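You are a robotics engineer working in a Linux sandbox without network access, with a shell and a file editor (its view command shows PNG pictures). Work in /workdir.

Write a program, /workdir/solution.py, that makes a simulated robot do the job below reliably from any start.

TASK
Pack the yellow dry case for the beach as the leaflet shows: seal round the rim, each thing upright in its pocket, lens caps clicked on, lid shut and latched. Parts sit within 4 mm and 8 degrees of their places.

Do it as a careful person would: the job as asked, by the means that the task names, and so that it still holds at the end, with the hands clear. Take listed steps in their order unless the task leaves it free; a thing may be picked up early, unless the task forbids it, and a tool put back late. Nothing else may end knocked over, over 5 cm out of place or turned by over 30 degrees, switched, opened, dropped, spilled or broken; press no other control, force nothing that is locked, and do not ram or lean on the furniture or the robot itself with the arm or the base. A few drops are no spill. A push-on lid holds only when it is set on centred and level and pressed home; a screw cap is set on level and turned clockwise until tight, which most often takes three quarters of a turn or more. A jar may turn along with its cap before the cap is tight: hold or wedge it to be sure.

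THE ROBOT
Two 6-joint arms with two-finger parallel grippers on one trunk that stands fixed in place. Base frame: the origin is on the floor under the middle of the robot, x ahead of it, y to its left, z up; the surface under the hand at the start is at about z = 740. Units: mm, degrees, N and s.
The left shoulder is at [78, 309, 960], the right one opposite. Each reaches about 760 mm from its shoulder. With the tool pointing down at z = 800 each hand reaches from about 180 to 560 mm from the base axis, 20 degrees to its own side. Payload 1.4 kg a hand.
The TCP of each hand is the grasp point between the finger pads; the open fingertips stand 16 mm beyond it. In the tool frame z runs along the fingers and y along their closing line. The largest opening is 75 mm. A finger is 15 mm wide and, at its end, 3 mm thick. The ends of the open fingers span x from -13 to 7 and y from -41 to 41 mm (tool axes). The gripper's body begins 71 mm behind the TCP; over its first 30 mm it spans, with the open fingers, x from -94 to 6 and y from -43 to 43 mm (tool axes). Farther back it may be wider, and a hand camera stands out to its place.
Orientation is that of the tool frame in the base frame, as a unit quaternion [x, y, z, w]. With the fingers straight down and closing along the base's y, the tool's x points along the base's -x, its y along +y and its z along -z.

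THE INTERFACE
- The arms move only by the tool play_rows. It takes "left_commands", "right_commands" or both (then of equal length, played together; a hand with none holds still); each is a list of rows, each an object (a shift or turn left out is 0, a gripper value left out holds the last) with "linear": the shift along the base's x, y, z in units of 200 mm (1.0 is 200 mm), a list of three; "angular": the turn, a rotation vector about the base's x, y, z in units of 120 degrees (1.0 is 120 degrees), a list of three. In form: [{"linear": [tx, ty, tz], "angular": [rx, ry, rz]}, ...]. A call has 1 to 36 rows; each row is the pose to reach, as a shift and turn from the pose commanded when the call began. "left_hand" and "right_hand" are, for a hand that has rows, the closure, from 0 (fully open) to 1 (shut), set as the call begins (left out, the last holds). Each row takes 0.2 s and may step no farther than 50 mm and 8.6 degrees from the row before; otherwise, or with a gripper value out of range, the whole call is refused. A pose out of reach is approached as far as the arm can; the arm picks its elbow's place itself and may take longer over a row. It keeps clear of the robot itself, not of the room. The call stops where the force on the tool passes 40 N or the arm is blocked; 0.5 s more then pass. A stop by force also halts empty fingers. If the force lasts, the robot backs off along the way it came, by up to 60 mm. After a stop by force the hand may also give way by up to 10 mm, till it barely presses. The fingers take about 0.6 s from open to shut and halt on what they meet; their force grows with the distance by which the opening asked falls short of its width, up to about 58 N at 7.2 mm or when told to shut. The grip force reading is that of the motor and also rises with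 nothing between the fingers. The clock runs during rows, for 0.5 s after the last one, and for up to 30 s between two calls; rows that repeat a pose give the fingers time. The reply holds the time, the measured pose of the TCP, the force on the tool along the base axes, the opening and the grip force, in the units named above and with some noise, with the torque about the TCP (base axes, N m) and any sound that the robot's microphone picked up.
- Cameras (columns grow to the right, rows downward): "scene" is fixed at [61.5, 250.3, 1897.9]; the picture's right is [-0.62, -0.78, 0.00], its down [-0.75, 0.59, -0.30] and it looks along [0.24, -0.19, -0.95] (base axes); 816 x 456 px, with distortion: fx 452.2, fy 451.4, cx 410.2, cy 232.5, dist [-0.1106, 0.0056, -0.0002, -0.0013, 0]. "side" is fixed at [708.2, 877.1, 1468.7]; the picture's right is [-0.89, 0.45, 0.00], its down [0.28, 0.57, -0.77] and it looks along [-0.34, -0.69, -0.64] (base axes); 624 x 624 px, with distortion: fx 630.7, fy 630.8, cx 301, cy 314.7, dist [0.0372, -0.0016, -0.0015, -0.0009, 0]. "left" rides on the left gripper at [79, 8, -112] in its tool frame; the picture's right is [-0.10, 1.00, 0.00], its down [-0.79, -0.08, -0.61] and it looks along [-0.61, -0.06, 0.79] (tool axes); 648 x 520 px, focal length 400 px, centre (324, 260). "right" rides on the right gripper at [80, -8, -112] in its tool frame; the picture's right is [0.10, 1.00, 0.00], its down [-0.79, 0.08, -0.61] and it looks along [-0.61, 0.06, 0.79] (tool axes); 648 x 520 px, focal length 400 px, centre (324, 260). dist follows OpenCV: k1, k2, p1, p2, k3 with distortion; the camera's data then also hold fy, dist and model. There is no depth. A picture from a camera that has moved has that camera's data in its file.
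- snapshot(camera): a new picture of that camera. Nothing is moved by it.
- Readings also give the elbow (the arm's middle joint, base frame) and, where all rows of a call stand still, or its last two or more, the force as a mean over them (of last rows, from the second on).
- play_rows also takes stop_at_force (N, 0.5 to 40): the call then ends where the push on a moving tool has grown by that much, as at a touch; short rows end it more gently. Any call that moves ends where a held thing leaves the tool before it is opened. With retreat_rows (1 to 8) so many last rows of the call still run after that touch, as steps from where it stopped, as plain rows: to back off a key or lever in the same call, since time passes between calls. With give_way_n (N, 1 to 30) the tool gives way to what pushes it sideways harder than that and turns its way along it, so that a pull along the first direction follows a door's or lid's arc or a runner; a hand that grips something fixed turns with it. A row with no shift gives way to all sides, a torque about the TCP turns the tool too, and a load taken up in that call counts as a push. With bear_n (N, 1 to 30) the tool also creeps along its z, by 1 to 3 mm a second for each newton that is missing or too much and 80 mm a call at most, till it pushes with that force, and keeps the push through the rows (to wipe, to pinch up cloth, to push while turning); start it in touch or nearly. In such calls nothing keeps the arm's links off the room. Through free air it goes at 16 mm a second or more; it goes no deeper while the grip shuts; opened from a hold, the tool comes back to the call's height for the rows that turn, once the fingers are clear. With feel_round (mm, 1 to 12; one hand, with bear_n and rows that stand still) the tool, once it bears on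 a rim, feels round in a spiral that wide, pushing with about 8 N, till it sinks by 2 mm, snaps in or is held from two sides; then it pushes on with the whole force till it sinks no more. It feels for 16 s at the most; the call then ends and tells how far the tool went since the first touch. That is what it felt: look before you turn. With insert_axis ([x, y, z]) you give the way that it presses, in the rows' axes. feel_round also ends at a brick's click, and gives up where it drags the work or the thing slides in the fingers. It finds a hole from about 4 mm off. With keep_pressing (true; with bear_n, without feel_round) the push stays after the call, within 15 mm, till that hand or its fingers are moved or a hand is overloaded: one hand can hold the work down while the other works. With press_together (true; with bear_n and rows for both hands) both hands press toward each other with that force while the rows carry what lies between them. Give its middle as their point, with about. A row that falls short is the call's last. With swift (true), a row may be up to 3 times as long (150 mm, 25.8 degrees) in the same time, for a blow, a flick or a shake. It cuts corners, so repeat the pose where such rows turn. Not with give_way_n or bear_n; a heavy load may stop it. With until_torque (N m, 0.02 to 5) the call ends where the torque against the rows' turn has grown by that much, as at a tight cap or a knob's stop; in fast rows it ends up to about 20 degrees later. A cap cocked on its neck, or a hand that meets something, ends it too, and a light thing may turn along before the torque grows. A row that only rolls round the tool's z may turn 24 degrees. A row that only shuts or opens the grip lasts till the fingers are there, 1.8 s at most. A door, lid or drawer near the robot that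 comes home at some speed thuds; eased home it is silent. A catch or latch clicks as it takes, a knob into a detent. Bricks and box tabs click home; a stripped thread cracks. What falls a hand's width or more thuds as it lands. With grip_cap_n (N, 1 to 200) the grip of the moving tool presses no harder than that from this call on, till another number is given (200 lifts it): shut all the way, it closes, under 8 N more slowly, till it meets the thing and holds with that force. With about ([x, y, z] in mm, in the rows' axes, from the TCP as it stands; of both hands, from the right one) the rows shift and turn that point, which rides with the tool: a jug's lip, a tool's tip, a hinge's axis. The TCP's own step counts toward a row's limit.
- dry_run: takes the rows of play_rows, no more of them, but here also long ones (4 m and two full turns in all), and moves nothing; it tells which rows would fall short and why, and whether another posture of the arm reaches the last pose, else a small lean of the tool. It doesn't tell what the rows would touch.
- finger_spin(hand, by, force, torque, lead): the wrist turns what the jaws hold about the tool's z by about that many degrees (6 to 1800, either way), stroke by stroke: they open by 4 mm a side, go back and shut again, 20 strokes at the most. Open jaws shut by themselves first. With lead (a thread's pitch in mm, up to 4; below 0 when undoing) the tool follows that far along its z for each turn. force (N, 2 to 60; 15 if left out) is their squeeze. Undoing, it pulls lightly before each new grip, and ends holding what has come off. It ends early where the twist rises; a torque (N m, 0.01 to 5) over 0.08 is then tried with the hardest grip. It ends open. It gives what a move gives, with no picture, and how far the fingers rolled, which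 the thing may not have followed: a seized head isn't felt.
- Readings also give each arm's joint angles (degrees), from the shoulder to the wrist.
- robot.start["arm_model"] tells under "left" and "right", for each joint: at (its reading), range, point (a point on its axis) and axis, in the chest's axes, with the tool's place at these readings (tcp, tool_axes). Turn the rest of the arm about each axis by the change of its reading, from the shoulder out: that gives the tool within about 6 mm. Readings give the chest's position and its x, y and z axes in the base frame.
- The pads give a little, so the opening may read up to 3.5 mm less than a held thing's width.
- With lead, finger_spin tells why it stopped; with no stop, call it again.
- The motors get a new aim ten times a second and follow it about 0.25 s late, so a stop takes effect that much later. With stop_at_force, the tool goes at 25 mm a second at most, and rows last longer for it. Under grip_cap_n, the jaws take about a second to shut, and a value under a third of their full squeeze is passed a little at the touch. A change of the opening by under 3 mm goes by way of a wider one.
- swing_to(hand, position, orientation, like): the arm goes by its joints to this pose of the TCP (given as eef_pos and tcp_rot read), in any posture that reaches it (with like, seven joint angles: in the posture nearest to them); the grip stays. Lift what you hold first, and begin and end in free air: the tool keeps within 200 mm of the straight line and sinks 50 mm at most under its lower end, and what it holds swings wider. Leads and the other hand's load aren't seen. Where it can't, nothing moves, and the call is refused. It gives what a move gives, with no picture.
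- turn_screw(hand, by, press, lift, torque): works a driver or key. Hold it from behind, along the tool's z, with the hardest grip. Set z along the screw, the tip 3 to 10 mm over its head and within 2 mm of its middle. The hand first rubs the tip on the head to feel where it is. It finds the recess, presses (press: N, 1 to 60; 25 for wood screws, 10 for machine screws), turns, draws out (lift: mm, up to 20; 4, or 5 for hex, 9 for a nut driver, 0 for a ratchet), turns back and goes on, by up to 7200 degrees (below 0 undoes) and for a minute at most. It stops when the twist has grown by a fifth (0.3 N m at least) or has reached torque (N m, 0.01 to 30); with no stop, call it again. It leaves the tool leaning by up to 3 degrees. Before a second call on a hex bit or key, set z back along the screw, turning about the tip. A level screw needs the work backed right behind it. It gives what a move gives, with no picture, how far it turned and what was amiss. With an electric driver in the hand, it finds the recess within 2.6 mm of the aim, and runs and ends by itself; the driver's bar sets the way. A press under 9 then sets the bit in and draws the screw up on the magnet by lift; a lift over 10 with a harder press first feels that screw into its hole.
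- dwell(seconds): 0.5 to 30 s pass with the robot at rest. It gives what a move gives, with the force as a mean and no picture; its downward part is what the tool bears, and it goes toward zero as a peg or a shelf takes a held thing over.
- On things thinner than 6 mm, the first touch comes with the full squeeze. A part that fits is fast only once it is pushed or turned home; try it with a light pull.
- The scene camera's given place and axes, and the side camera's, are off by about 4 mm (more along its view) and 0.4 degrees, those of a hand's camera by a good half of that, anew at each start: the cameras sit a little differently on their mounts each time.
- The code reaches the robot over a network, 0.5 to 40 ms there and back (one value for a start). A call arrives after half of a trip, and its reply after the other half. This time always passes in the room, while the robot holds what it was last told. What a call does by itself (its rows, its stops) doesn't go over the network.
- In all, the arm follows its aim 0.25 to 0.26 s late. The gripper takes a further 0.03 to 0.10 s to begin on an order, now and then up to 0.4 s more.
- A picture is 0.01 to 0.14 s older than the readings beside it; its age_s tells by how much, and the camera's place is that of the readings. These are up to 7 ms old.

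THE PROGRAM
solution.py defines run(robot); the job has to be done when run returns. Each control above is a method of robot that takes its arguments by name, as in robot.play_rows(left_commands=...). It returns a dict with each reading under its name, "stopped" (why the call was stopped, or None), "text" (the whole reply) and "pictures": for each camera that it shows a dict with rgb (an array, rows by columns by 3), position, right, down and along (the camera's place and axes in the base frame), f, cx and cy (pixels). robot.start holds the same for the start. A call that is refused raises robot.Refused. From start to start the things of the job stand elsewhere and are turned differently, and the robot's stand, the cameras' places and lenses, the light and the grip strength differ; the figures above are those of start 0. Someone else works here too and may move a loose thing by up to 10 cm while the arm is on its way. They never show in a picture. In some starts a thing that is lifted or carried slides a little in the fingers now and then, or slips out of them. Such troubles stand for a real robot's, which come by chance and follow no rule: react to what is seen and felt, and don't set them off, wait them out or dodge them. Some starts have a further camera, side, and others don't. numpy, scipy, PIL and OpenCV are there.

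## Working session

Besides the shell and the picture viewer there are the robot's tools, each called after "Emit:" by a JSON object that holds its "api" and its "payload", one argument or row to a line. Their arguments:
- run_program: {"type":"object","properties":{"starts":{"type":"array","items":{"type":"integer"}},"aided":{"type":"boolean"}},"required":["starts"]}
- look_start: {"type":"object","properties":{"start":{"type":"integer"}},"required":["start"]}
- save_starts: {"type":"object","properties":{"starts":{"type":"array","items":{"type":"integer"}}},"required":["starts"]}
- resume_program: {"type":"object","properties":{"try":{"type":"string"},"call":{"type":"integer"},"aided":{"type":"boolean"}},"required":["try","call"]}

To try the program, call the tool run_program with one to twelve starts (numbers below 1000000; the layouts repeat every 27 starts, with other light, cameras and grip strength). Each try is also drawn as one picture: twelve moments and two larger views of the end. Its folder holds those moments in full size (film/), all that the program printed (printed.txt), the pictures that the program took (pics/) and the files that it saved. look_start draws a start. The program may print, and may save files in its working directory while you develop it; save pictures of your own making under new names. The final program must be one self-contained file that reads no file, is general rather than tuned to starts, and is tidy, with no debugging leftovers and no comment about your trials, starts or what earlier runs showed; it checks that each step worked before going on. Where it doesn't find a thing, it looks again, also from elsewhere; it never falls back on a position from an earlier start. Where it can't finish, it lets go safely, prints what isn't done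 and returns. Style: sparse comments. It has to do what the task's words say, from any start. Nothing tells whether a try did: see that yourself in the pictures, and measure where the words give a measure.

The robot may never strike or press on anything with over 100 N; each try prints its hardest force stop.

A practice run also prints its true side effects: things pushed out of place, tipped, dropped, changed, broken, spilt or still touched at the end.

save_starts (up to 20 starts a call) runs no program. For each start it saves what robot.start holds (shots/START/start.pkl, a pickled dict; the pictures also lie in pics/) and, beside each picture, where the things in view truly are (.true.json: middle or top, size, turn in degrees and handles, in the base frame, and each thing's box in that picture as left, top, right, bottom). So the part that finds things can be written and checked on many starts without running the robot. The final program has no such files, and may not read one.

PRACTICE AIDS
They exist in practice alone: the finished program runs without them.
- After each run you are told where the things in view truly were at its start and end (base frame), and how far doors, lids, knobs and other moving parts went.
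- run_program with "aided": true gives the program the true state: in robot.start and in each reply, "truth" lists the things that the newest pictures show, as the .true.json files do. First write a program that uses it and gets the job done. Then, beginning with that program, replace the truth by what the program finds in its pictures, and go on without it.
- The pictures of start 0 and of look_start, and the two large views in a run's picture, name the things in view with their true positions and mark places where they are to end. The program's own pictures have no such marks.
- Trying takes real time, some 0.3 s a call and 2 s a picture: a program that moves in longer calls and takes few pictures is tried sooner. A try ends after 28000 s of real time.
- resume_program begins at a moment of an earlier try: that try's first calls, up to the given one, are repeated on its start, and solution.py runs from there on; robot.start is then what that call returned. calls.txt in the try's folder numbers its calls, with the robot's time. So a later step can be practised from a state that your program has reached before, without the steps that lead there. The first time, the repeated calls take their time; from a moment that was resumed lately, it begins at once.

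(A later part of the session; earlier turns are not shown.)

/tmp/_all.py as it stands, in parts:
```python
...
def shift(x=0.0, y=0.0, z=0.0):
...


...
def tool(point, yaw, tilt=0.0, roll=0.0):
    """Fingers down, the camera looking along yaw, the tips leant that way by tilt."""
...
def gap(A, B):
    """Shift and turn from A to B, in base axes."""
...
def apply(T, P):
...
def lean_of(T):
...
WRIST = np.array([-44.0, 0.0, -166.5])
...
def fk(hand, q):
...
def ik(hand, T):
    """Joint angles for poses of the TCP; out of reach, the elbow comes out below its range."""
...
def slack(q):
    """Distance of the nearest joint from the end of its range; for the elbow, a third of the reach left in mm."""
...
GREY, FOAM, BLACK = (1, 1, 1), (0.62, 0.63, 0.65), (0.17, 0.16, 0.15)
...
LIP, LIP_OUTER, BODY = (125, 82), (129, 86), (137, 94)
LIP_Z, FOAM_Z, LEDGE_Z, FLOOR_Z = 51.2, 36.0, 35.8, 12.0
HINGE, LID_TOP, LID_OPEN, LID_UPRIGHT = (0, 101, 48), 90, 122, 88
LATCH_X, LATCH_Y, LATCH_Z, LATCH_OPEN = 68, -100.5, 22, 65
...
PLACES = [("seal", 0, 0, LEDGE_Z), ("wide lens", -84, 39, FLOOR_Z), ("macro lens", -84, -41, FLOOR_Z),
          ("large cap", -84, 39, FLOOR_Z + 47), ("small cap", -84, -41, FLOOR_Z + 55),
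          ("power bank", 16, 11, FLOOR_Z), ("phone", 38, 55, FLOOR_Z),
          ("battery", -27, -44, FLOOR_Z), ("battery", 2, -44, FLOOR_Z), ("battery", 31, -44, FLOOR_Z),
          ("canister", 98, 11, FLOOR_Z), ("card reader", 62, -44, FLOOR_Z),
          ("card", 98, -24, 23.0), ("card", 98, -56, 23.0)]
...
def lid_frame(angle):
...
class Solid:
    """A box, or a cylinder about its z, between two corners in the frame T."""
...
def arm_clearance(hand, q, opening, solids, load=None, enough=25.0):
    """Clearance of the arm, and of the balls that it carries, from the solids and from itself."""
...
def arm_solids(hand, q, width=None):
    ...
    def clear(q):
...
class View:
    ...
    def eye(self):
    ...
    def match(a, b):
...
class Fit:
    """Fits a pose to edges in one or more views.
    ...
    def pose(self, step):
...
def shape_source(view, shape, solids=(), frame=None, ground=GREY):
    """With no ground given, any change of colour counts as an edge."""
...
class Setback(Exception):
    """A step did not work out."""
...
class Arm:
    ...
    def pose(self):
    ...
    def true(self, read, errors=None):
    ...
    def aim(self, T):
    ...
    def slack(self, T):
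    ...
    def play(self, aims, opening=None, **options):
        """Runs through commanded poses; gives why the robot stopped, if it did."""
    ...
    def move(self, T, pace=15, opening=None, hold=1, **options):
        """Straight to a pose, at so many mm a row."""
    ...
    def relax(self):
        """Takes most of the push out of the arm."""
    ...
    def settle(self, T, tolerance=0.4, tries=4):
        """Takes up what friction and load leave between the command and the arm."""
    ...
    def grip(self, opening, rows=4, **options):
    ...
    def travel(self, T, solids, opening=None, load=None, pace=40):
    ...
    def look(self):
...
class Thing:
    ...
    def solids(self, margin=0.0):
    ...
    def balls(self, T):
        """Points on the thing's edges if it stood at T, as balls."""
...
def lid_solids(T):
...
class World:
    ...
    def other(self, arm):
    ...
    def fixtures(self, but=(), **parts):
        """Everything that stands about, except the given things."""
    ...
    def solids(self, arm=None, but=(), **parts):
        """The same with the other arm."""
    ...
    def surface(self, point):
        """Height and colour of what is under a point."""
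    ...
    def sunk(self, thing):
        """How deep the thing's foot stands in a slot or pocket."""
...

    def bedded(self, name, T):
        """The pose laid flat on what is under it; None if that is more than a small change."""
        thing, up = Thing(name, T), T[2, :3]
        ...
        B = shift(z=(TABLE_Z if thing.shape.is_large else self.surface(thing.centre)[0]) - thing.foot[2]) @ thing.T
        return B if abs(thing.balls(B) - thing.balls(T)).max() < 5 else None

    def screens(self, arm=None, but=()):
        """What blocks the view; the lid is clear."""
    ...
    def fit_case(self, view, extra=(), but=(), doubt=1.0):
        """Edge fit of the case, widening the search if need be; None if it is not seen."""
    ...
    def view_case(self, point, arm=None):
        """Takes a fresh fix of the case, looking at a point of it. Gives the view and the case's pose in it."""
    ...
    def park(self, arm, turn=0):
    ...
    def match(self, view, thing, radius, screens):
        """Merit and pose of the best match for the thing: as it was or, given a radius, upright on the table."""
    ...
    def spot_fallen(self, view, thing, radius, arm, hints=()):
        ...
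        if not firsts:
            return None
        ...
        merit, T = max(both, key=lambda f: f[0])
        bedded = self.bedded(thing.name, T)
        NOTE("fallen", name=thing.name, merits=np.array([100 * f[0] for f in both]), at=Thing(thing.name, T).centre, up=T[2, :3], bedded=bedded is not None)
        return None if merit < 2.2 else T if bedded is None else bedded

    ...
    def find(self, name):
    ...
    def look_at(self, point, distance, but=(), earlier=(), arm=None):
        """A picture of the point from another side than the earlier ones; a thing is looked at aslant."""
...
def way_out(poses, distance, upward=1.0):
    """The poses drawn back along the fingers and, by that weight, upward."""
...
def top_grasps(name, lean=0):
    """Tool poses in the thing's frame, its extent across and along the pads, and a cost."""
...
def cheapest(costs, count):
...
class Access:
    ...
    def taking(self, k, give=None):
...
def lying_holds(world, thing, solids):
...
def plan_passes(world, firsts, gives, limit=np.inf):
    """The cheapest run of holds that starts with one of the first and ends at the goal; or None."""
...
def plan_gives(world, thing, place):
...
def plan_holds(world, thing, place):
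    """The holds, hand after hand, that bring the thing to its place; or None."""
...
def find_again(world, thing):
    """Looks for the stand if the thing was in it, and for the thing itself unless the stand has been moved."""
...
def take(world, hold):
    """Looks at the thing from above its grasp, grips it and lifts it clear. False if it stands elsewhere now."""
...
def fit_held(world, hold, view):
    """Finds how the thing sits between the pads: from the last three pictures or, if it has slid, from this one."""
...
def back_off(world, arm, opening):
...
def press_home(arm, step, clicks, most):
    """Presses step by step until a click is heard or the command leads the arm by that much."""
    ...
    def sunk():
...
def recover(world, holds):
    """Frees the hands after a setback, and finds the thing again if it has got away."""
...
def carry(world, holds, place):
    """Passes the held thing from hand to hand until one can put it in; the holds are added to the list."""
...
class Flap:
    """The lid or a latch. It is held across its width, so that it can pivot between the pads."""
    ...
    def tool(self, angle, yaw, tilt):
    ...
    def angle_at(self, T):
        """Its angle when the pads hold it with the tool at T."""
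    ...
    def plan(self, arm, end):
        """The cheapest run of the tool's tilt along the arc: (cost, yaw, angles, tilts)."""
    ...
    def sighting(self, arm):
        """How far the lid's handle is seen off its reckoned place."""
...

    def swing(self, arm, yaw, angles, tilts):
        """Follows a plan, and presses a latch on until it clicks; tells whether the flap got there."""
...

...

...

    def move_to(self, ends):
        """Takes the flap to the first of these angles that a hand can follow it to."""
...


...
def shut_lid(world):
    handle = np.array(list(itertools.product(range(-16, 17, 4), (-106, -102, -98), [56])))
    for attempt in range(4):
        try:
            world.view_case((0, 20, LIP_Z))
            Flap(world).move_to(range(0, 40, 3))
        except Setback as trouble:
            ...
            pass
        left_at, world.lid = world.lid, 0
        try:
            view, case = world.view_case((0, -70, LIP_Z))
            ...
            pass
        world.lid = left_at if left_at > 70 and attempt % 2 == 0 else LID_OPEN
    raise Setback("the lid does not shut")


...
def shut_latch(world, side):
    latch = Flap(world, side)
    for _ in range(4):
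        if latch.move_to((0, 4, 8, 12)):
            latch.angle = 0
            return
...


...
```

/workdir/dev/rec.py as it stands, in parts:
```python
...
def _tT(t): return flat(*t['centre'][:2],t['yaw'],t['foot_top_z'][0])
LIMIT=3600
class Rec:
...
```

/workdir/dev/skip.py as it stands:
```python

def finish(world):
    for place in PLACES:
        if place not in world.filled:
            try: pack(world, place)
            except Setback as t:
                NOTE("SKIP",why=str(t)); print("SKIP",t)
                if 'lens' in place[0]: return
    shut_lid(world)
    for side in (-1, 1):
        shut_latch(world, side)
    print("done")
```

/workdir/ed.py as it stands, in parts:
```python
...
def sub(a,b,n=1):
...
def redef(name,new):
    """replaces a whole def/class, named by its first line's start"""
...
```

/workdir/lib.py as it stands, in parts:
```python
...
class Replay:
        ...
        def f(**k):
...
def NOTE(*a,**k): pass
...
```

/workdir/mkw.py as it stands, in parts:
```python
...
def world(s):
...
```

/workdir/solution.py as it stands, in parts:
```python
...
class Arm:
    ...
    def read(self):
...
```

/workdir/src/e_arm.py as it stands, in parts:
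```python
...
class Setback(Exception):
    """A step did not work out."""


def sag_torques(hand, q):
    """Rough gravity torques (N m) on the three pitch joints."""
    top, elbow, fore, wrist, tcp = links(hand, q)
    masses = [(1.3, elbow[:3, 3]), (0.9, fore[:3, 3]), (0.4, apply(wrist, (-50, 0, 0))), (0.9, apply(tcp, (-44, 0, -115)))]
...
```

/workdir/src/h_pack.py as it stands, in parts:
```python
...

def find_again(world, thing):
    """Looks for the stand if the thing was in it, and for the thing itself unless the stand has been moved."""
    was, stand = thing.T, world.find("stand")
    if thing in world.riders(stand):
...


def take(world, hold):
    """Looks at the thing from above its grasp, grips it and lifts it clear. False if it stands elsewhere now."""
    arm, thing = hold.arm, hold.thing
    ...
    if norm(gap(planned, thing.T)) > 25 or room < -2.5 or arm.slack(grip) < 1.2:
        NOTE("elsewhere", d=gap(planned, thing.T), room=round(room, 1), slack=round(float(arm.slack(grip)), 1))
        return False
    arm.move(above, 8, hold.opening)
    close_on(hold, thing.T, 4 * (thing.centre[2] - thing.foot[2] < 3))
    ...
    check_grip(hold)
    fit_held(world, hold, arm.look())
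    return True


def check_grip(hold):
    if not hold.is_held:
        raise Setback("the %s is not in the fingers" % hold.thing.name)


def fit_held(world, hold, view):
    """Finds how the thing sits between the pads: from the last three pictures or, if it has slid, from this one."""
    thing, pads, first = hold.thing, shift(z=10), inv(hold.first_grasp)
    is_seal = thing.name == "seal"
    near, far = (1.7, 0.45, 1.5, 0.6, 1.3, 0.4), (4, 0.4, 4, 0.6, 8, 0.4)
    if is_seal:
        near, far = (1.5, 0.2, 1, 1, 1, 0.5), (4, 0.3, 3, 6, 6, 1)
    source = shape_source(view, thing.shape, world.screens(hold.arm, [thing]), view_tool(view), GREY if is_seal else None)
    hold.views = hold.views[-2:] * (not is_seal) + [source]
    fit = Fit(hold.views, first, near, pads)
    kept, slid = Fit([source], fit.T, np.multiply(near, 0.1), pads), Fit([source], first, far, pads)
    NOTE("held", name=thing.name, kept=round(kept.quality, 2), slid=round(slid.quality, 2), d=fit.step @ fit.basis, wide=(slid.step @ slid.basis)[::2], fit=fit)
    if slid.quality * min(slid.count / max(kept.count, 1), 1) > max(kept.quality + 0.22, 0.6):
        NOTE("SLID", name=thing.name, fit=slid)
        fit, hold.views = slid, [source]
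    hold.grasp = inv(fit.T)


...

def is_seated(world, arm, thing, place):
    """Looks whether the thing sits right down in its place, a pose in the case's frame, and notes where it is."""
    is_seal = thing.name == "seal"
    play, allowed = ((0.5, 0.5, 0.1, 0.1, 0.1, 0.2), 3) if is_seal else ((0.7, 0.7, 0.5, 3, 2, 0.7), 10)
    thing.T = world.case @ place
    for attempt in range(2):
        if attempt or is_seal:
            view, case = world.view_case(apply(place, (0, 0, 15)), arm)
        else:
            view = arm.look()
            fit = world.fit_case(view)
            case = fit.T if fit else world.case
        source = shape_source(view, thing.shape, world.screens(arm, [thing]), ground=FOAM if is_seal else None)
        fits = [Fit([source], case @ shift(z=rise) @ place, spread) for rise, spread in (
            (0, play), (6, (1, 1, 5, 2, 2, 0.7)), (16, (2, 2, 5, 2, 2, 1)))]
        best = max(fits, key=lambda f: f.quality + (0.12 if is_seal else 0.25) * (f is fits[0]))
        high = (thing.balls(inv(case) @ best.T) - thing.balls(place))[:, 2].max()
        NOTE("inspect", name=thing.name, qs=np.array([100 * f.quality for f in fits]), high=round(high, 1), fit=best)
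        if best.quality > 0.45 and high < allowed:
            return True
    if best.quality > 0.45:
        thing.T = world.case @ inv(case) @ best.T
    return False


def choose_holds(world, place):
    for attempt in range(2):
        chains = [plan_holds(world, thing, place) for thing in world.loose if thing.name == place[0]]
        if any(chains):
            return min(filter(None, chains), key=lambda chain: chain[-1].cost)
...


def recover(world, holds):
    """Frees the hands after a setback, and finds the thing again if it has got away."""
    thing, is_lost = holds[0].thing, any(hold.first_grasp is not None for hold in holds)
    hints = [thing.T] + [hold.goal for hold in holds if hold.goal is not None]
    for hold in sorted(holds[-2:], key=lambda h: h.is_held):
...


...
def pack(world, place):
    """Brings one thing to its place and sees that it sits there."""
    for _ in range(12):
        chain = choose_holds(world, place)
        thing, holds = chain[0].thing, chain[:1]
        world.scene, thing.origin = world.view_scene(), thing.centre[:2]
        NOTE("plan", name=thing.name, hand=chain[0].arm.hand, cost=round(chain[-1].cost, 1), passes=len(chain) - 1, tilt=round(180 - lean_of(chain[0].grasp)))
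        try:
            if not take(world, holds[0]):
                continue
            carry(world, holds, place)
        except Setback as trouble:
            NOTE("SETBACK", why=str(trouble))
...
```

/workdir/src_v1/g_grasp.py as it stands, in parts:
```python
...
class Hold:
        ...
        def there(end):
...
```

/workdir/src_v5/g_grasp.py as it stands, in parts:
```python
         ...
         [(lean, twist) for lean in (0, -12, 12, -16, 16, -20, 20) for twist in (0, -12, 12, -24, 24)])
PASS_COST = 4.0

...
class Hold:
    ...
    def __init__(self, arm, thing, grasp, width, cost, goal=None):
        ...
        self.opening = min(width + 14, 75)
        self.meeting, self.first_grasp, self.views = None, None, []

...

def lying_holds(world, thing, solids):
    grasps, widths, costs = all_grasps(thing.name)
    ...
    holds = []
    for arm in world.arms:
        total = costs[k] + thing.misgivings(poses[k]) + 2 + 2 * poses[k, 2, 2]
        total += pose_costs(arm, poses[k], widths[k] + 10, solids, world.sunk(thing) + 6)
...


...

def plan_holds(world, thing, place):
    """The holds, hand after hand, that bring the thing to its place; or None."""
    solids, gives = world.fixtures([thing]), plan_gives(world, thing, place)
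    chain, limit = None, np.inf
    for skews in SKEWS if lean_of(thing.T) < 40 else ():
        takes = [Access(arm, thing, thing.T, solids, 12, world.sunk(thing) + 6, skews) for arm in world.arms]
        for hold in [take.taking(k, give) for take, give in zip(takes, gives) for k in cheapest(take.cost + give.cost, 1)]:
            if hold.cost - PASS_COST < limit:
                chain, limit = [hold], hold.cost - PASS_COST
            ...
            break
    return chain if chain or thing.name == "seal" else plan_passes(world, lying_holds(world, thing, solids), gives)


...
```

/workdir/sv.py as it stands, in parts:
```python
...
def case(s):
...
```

View /workdir/pics/m.png

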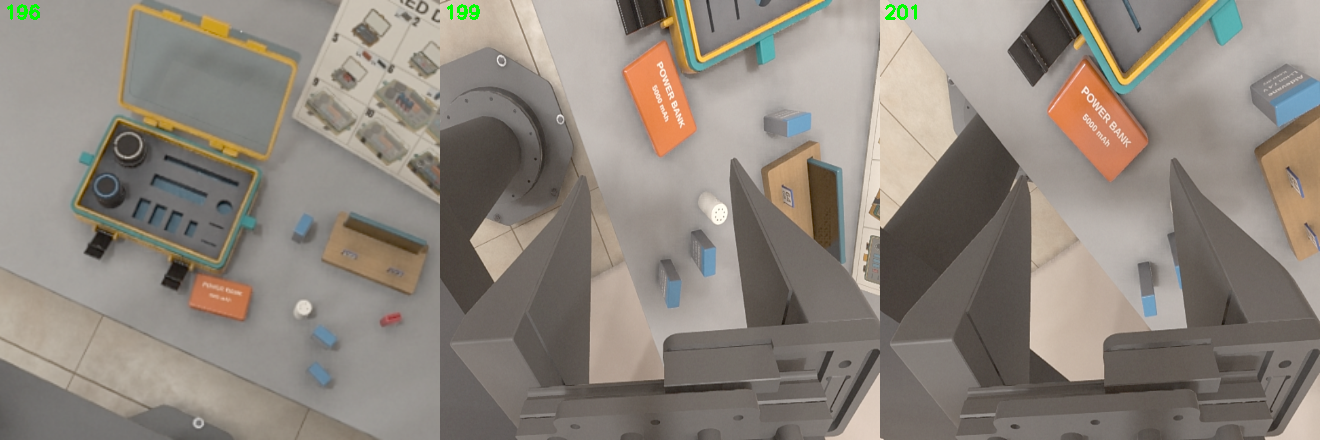

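```bash
cd /workdir && python3 - <<'E'
from ed import *
sub('''    def bedded(self, name, T):
        """The pose laid flat on what is under it; None if that is more than a small change."""''','''    def bedded(self, name, T, most=5):
        """The pose laid flat on what is under it; None if that is too much of a change."""''')
sub("abs(thing.balls(B) - thing.balls(T)).max() < 5 else None","abs(thing.balls(B) - thing.balls(T)).max() < most else None")
sub('''        bedded = self.bedded(thing.name, T)
        NOTE("fallen"''','''        laid = self.bedded(thing.name, T, 18)
        if laid is not None:
            (leaning, _), (lying, laid) = (self.match(second, Thing(thing.name, pose), 0, screens) for pose in (T, laid))
            T = laid if lying > max(leaning - 0.15, 1) else T
        bedded = self.bedded(thing.name, T)
        NOTE("fallen"''')
redef('    def swing(self, arm','''
    def grab(self, arm, yaw, angles, tilts):
        """Takes hold at the start of a plan; gives the tool's poses along it."""
        self.world.park(self.world.other(arm))
        arm.travel(way_out(self.tool(angles[0], yaw, tilts[0]), 45, 0), self.world.solids(arm), self.width + 14)
        off = np.zeros(3) if self.side else self.sighting(arm)
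        stations = np.arange(4 * len(angles) - 3) / 4
        fine = [np.interp(stations, range(len(angles)), values) for values in (angles, tilts)]
        poses = [shift(*off * angle / angles[0]) @ self.tool(angle, yaw, tilt) for angle, tilt in zip(*fine)]
        if not arm.move(poses[0], 6) and norm(gap(arm.pose, poses[0])[:3]) < 7:
            arm.settle(poses[0], 0.8, 2)
            arm.grip(self.width - 3.4, 5)
        return poses

    def follow(self, arm, poses):
        """Goes on through the poses for as long as the flap comes along; tells whether it got to the last."""
        def follows():
            return abs(arm.opening - self.width) < 2 and norm(gap(arm.read, arm.command)[:3]) < 24

        nearest = np.argmin([norm(gap(arm.true(arm.command), T)) for T in poses])
        for first in range(nearest + 1, len(poses), 8):
            if not follows() or arm.play([arm.aim(T) for T in poses[first:first + 8]]) or not follows():
                return False
            self.angle = self.angle_at(arm.pose)
            NOTE("swing", at=self.angle, lead=gap(arm.read, arm.command)[:3] @ self.world.case[:3, :3], width=arm.opening)
        return follows()

    def release(self, arm):
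        arm.relax()
        arm.grip(self.width + 14, 4)
        arm.move(way_out(arm.pose, 45, 0), 8)
''')
redef('    def move_to(self, ends)','''
    def shut(self, ends):
        """Takes the flap to the first of these angles that a hand can follow it to; tells whether it clicked."""
        for end in ends:
            (cost, *plan), arm = min(((self.plan(arm, end), arm) for arm in self.world.arms), key=lambda p: p[0][0])
            if np.isfinite(cost):
                break
        else:
            raise Setback("no hand can follow the %s" % self.name)
        NOTE("plan", name=self.name, hand=arm.hand, end=end, yaw=plan[0], tilts=plan[2][[0, -1]])
        clicks = arm.clicks
        if self.follow(arm, self.grab(arm, *plan)) and self.side:
            # The wrist is the softest joint, so the push is made by bending it.
            press_home(arm, np.cross(arm.pose[:3, :3] @ WRIST, self.world.case[:3, 0]) / 55, clicks, 36)
        self.release(arm)
        return arm.clicks > clicks
''')
sub("Flap(world).move_to(range(0, 40, 3))","Flap(world).shut(range(0, 40, 3))")
sub("latch.move_to((0, 4, 8, 12))","latch.shut((0, 4, 8, 12))")
sub("        left_at, world.lid = world.lid, 0\n","        world.lid = 0\n")
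sub("        world.lid = left_at if left_at > 70 and attempt % 2 == 0 else LID_OPEN\n","        world.lid = LID_OPEN\n")
sub('''    for attempt in range(4):
        try:
            world.view_case((0, 20, LIP_Z))''','''    for _ in range(4):
        try:
            world.view_case((0, 20, LIP_Z))''')
sub("90, 122, 88","90, 122, 72")
E
cat > t.py <<'E'
from lib import *
for q in [(0,-52,115,80,0,0),(0,-35,110,85,0,0)]:
    T=fk('left',np.array(q,float));print(T)
    for nm in ('phone','power bank','seal','wide lens'):
        G=top_grasps(nm)[0];print(nm,np.percentile([arm_clearance('left',np.array(q,float),10,[Solid(np.eye(4), (-200, -420, 793), (161, 420, 853), margin=4)],Thing(nm,None).balls(inv(g)),99.)[0] for g in G[::5]],[0,20,50]))
E
python3 - < t.py
```

```text
[[  -0.8     0.      0.6   172.5 ]
 [   0.      1.      0.    300.  ]
 [  -0.6     0.     -0.8  1068.83]
 [   0.      0.      0.      1.  ]]
phone [-12.77  15.79  31.84]
power bank [-0.26 24.62 31.84]
seal [-50.13  -8.14  31.84]
wide lens [31.84 31.84 31.84]
[[  -0.94    0.      0.34  190.54]
 [   0.      1.      0.    300.  ]
 [  -0.34    0.     -0.94 1056.76]
 [   0.      0.      0.      1.  ]]
phone [-10.23  18.24  33.88]
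power bank [ 1.   28.21 33.88]
seal [-49.49   6.45  33.88]
wide lens [33.88 33.88 33.88]
```

```bash
cd /workdir && python3 - <<'E'
from ed import *
sub('''def plan_holds(world, thing, place):
    """The holds, hand after hand, that bring the thing to its place; or None."""
    solids, gives = world.fixtures([thing]), plan_gives(world, thing, place)
    chain, limit = None, np.inf
''','''def plan_holds(world, gives, arms, solids):
    """The holds, hand after hand, that bring a thing to its place if one of the arms takes it; or None."""
    thing, chain, limit = gives[0].thing, None, np.inf
''')
sub('''world.sunk(thing) + 6, skews) for arm in world.arms]
        for hold in [take.taking(k, give) for take, give in zip(takes, gives) for k in cheapest(take.cost + give.cost, 1)]:
''','''world.sunk(thing) + 6, skews) for arm in arms]
        for hold in [take.taking(k, give) for take in takes for give in gives if give.arm is take.arm
                     for k in cheapest(take.cost + give.cost, 1)]:
''')
sub("plan_passes(world, lying_holds(world, thing, solids), gives)","plan_passes(world, lying_holds(world, thing, arms, solids), gives)")
sub("def lying_holds(world, thing, solids):","def lying_holds(world, thing, arms, solids):")
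sub('''    for arm in world.arms:
        total = costs[k]''','''    for arm in arms:
        total = costs[k]''')
sub("self.meeting, self.first_grasp, self.views = None, None, []","self.meeting, self.lid_plan, self.first_grasp, self.views = None, None, None, []")
sub("PASS_COST = 4.0","PASS_COST, LID_COST = 4.0, 8.0")
redef('def choose_holds','''
def plans_with_lid(world, gives):
    """Runs of holds in which one hand takes the thing while the other keeps the lid upright."""
    thing, lid = gives[0].thing, Flap(world)
    for helper in world.arms:
        cost, yaw, angles, tilts = lid.plan(helper, LID_UPRIGHT)
        if np.isfinite(cost):
            solids = world.fixtures([thing], lid=False) + lid_solids(world.case @ lid_frame(LID_UPRIGHT + 5))
            solids += arm_solids(helper.hand, ik(helper.hand, lid.tool(LID_UPRIGHT, yaw, tilts[-1])), lid.width)
            chain = plan_holds(world, gives, [world.other(helper)], solids)
            if chain:
                chain[0].lid_plan = yaw, angles, tilts
                chain[-1].cost += LID_COST
                yield chain


def choose_holds(world, place):
    """The cheapest run of holds for a thing of the place's kind; one that lies in the case goes first."""
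    things = [thing for thing in world.loose if thing.name == place[0]]
    things = [thing for thing in things if world.surface(thing.centre)[1] == FOAM] or things
    options = [plan_gives(world, thing, place) for thing in things]
    chains = list(filter(None, (plan_holds(world, gives, world.arms, world.fixtures([gives[0].thing])) for gives in options)))
    for gives in options:
        if not any(chain[-1].cost < LID_COST + 3 for chain in chains):
            chains += plans_with_lid(world, gives)
    return min(chains, key=lambda chain: chain[-1].cost, default=None), things[0]
''')
sub('''    """Looks at the thing from above its grasp, grips it and lifts it clear. False if it stands elsewhere now."""''',
'''    """Looks at the thing from above its grasp, grips it and lifts it clear."""''')
sub('''        find_again(world, thing)
        return False
    world.check_others''','''        raise Missing("the %s is not where it was" % thing.name)
    world.check_others''')
sub('''round(float(arm.slack(grip)), 1))
        return False
''','''round(float(arm.slack(grip)), 1))
        raise Setback("the %s needs another grasp" % thing.name)
''')
sub('''    fit_held(world, hold, arm.look())
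    return True


def check_grip''','''    fit_held(world, hold, arm.look())


def take_behind_lid(world, hold):
    """Takes the thing while the other hand holds the lid up, and waits aside while the lid is laid back."""
    arm, helper, lid = hold.arm, world.other(hold.arm), Flap(world)
    poses = lid.grab(helper, *hold.lid_plan)
    try:
        if not lid.follow(helper, poses):
            raise Setback("the lid does not come up")
        take(world, hold)
    finally:
        with suppress(Setback):
            if hold.is_held:
                aside = fk(arm.hand, (0, -15, 95, 80, 0, ik(arm.hand, arm.pose)[5]))
                arm.travel(aside, world.solids(arm, [hold.thing]), load=hold.load, pace=30)
            else:
                back_off(world, arm, hold.opening)
                world.park(arm)
        lid.follow(helper, poses[::-1])
        lid.release(helper)
        lid.angle = LID_OPEN
        world.park(helper)


def check_grip''')
sub('''    """A step did not work out."""
''','''    """A step did not work out."""


class Missing(Setback):
    """A thing is not where it was thought to be."""
''')
sub('''def recover(world, holds):
    """Frees the hands after a setback, and finds the thing again if it has got away."""
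    thing, is_lost = holds[0].thing, any(hold.first_grasp is not None for hold in holds)
''','''def recover(world, holds):
    """Frees the hands after a setback, and finds the thing again if it has got away."""
    thing, is_lost = holds[0].thing, any(hold.first_grasp is not None for hold in holds)
''')
sub('''        chain = choose_holds(world, place)
        thing, holds = chain[0].thing, chain[:1]
''','''        chain, thing = choose_holds(world, place)
        if not chain:
            doubts += 1
            if doubts > 2:
                raise Setback("no hand can bring the %s to its place" % place[0])
            NOTE("SETBACK", why="no plan")
            find_again(world, thing)
            continue
        thing, holds = chain[0].thing, chain[:1]
''')
sub('''    """Brings one thing to its place and sees that it sits there."""
''','''    """Brings one thing to its place and sees that it sits there."""
    doubts = 0
''')
sub('''            if not take(world, holds[0]):
                continue
            carry(world, holds, place)
''','''            (take_behind_lid if holds[0].lid_plan else take)(world, holds[0])
            carry(world, holds, place)
        except Missing:
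            NOTE("SETBACK", why="missing")
            find_again(world, thing)
            continue
''')
redef('def is_seated','''
def is_seated(world, arm, thing, place):
    """Looks whether the thing sits right down in its place, a pose in the case's frame, and notes where it is."""
    is_seal, views, seen = thing.name == "seal", [], []
    play, allowed = ((0.5, 0.5, 0.1, 0.1, 0.1, 0.2), 3) if is_seal else ((1, 0.8, 0.6, 4, 2, 0.7), 10)
    thing.T = world.case @ place
    for attempt in range(2 if is_seal else 4):
        if is_seal:
            view, case = world.view_case(apply(place, (0, 0, 15)), arm)
        else:
            view = world.look_at(thing.centre, 250, [thing], views, arm)[1] if attempt else arm.look()
            fit = world.fit_case(view, doubt=1.5)
            case = fit.T if fit else world.case
        views.append(view)
        # A pocket's rim could pass for the foot of a thing that stands on the foam.
        rim = [Solid(case, (-LIP[0], -LIP[1], 0), (*LIP, FOAM_Z + 3))] * (not is_seal)
        source = shape_source(view, thing.shape, world.screens(arm, [thing]) + rim, ground=FOAM if is_seal else None)
        fits = [Fit([source], case @ shift(z=rise) @ place, spread) for rise, spread in (
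            (0, play), (6, (1, 1, 5, 2, 2, 0.7)), (16, (2, 2, 5, 2, 2, 1)))]
        best = max(fits, key=lambda f: f.quality + (0.12 if is_seal else 0.3) * (f is fits[0]))
        high = (thing.balls(inv(case) @ best.T) - thing.balls(place))[:, 2].max()
        NOTE("inspect", name=thing.name, qs=np.array([100 * f.quality for f in fits]), high=round(high, 1), fit=best)
        if best.quality > 0.45:
            if high < allowed:
                return True
            seen.append((best.quality, world.case @ inv(case) @ best.T))
    thing.T = max(seen, key=lambda s: s[0], default=(0, thing.T))[1]
    return False
''')
E
cat > feas.py <<'E'
from mkw import *
for s in map(int,sys.argv[1:]) if sys.argv[1:] else range(27):
    w=world(s);out=[]
    for place in PLACES:
        name=place[0]
        if w.find(name) is None: w.filled.append(place);continue
        t=time.time();ch,th=choose_holds(w,place);t=time.time()-t
        if not ch: out.append(name+' NONE')
        else:
            th=ch[0].thing
            if len(ch)>1 or ch[-1].cost>6:
                out.append(f"{'LID '*bool(ch[0].lid_plan)}{name[:6]} c={ch[-1].cost:.0f} t={t:.0f} skew={norm(gap(ch[0].reach,ch[0].grasp)[3:]):.0f} "+' '.join(f"{h.arm.hand[0]}{180-lean_of(h.grasp):.0f}/{h.width:.0f}" for h in ch))
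        w.loose.remove(th);w.filled.append(place)
    if out: print(s,' | '.join(out),flush=True)
E
export OMP_NUM_THREADS=1; (python3 - $(seq 0 2 26) < feas.py & python3 - $(seq 1 2 25) < feas.py; wait) 2>&1 | sort -n
```

```text
1 phone c=15 t=6 skew=16 r40/9 | LID batter c=24 t=1 skew=27 r60/36
3 phone c=9 t=1 skew=0 r65/9 l45/9 | card c=10 t=29 skew=12 l35/2 | card c=14 t=13 skew=16 l40/2
4 phone c=10 t=1 skew=0 r35/9 l50/9
6 phone c=8 t=0 skew=0 l55/9
9 power  c=10 t=1 skew=180 l55/21 | phone c=9 t=0 skew=0 l50/9 | card c=18 t=2 skew=20 r20/2
10 phone c=17 t=7 skew=0 r25/9 l90/66 r180/9 l50/9
12 phone c=25 t=1 skew=20 r40/9 l30/9 | card c=9 t=1 skew=12 r25/2 | card c=10 t=0 skew=12 r35/2
16 phone c=19 t=2 skew=16 r35/9 l50/9
20 LID batter c=10 t=5 skew=0 r25/36
21 phone c=10 t=3 skew=0 r35/9 l180/9 r40/9
22 power  c=9 t=2 skew=180 r0/21 l165/21 r40/21
23 phone c=18 t=4 skew=8 r30/9 l50/9
24 phone c=10 t=1 skew=0 r30/9 l55/9
25 phone c=10 t=1 skew=0 l55/9
26 LID macro  c=11 t=2 skew=30 l55/47 | phone c=15 t=3 skew=20 r25/9 | card c=6 t=0 skew=8 r30/2
```

```bash
cd /workdir && sed -i 's/^LIMIT=3600/LIMIT=2400/' dev/rec.py && cat src/*.py dev/rec.py dev/skip.py > solution.py && python3 -c "import ast;ast.parse(open('solution.py').read())"
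```

```text
(no output)
```

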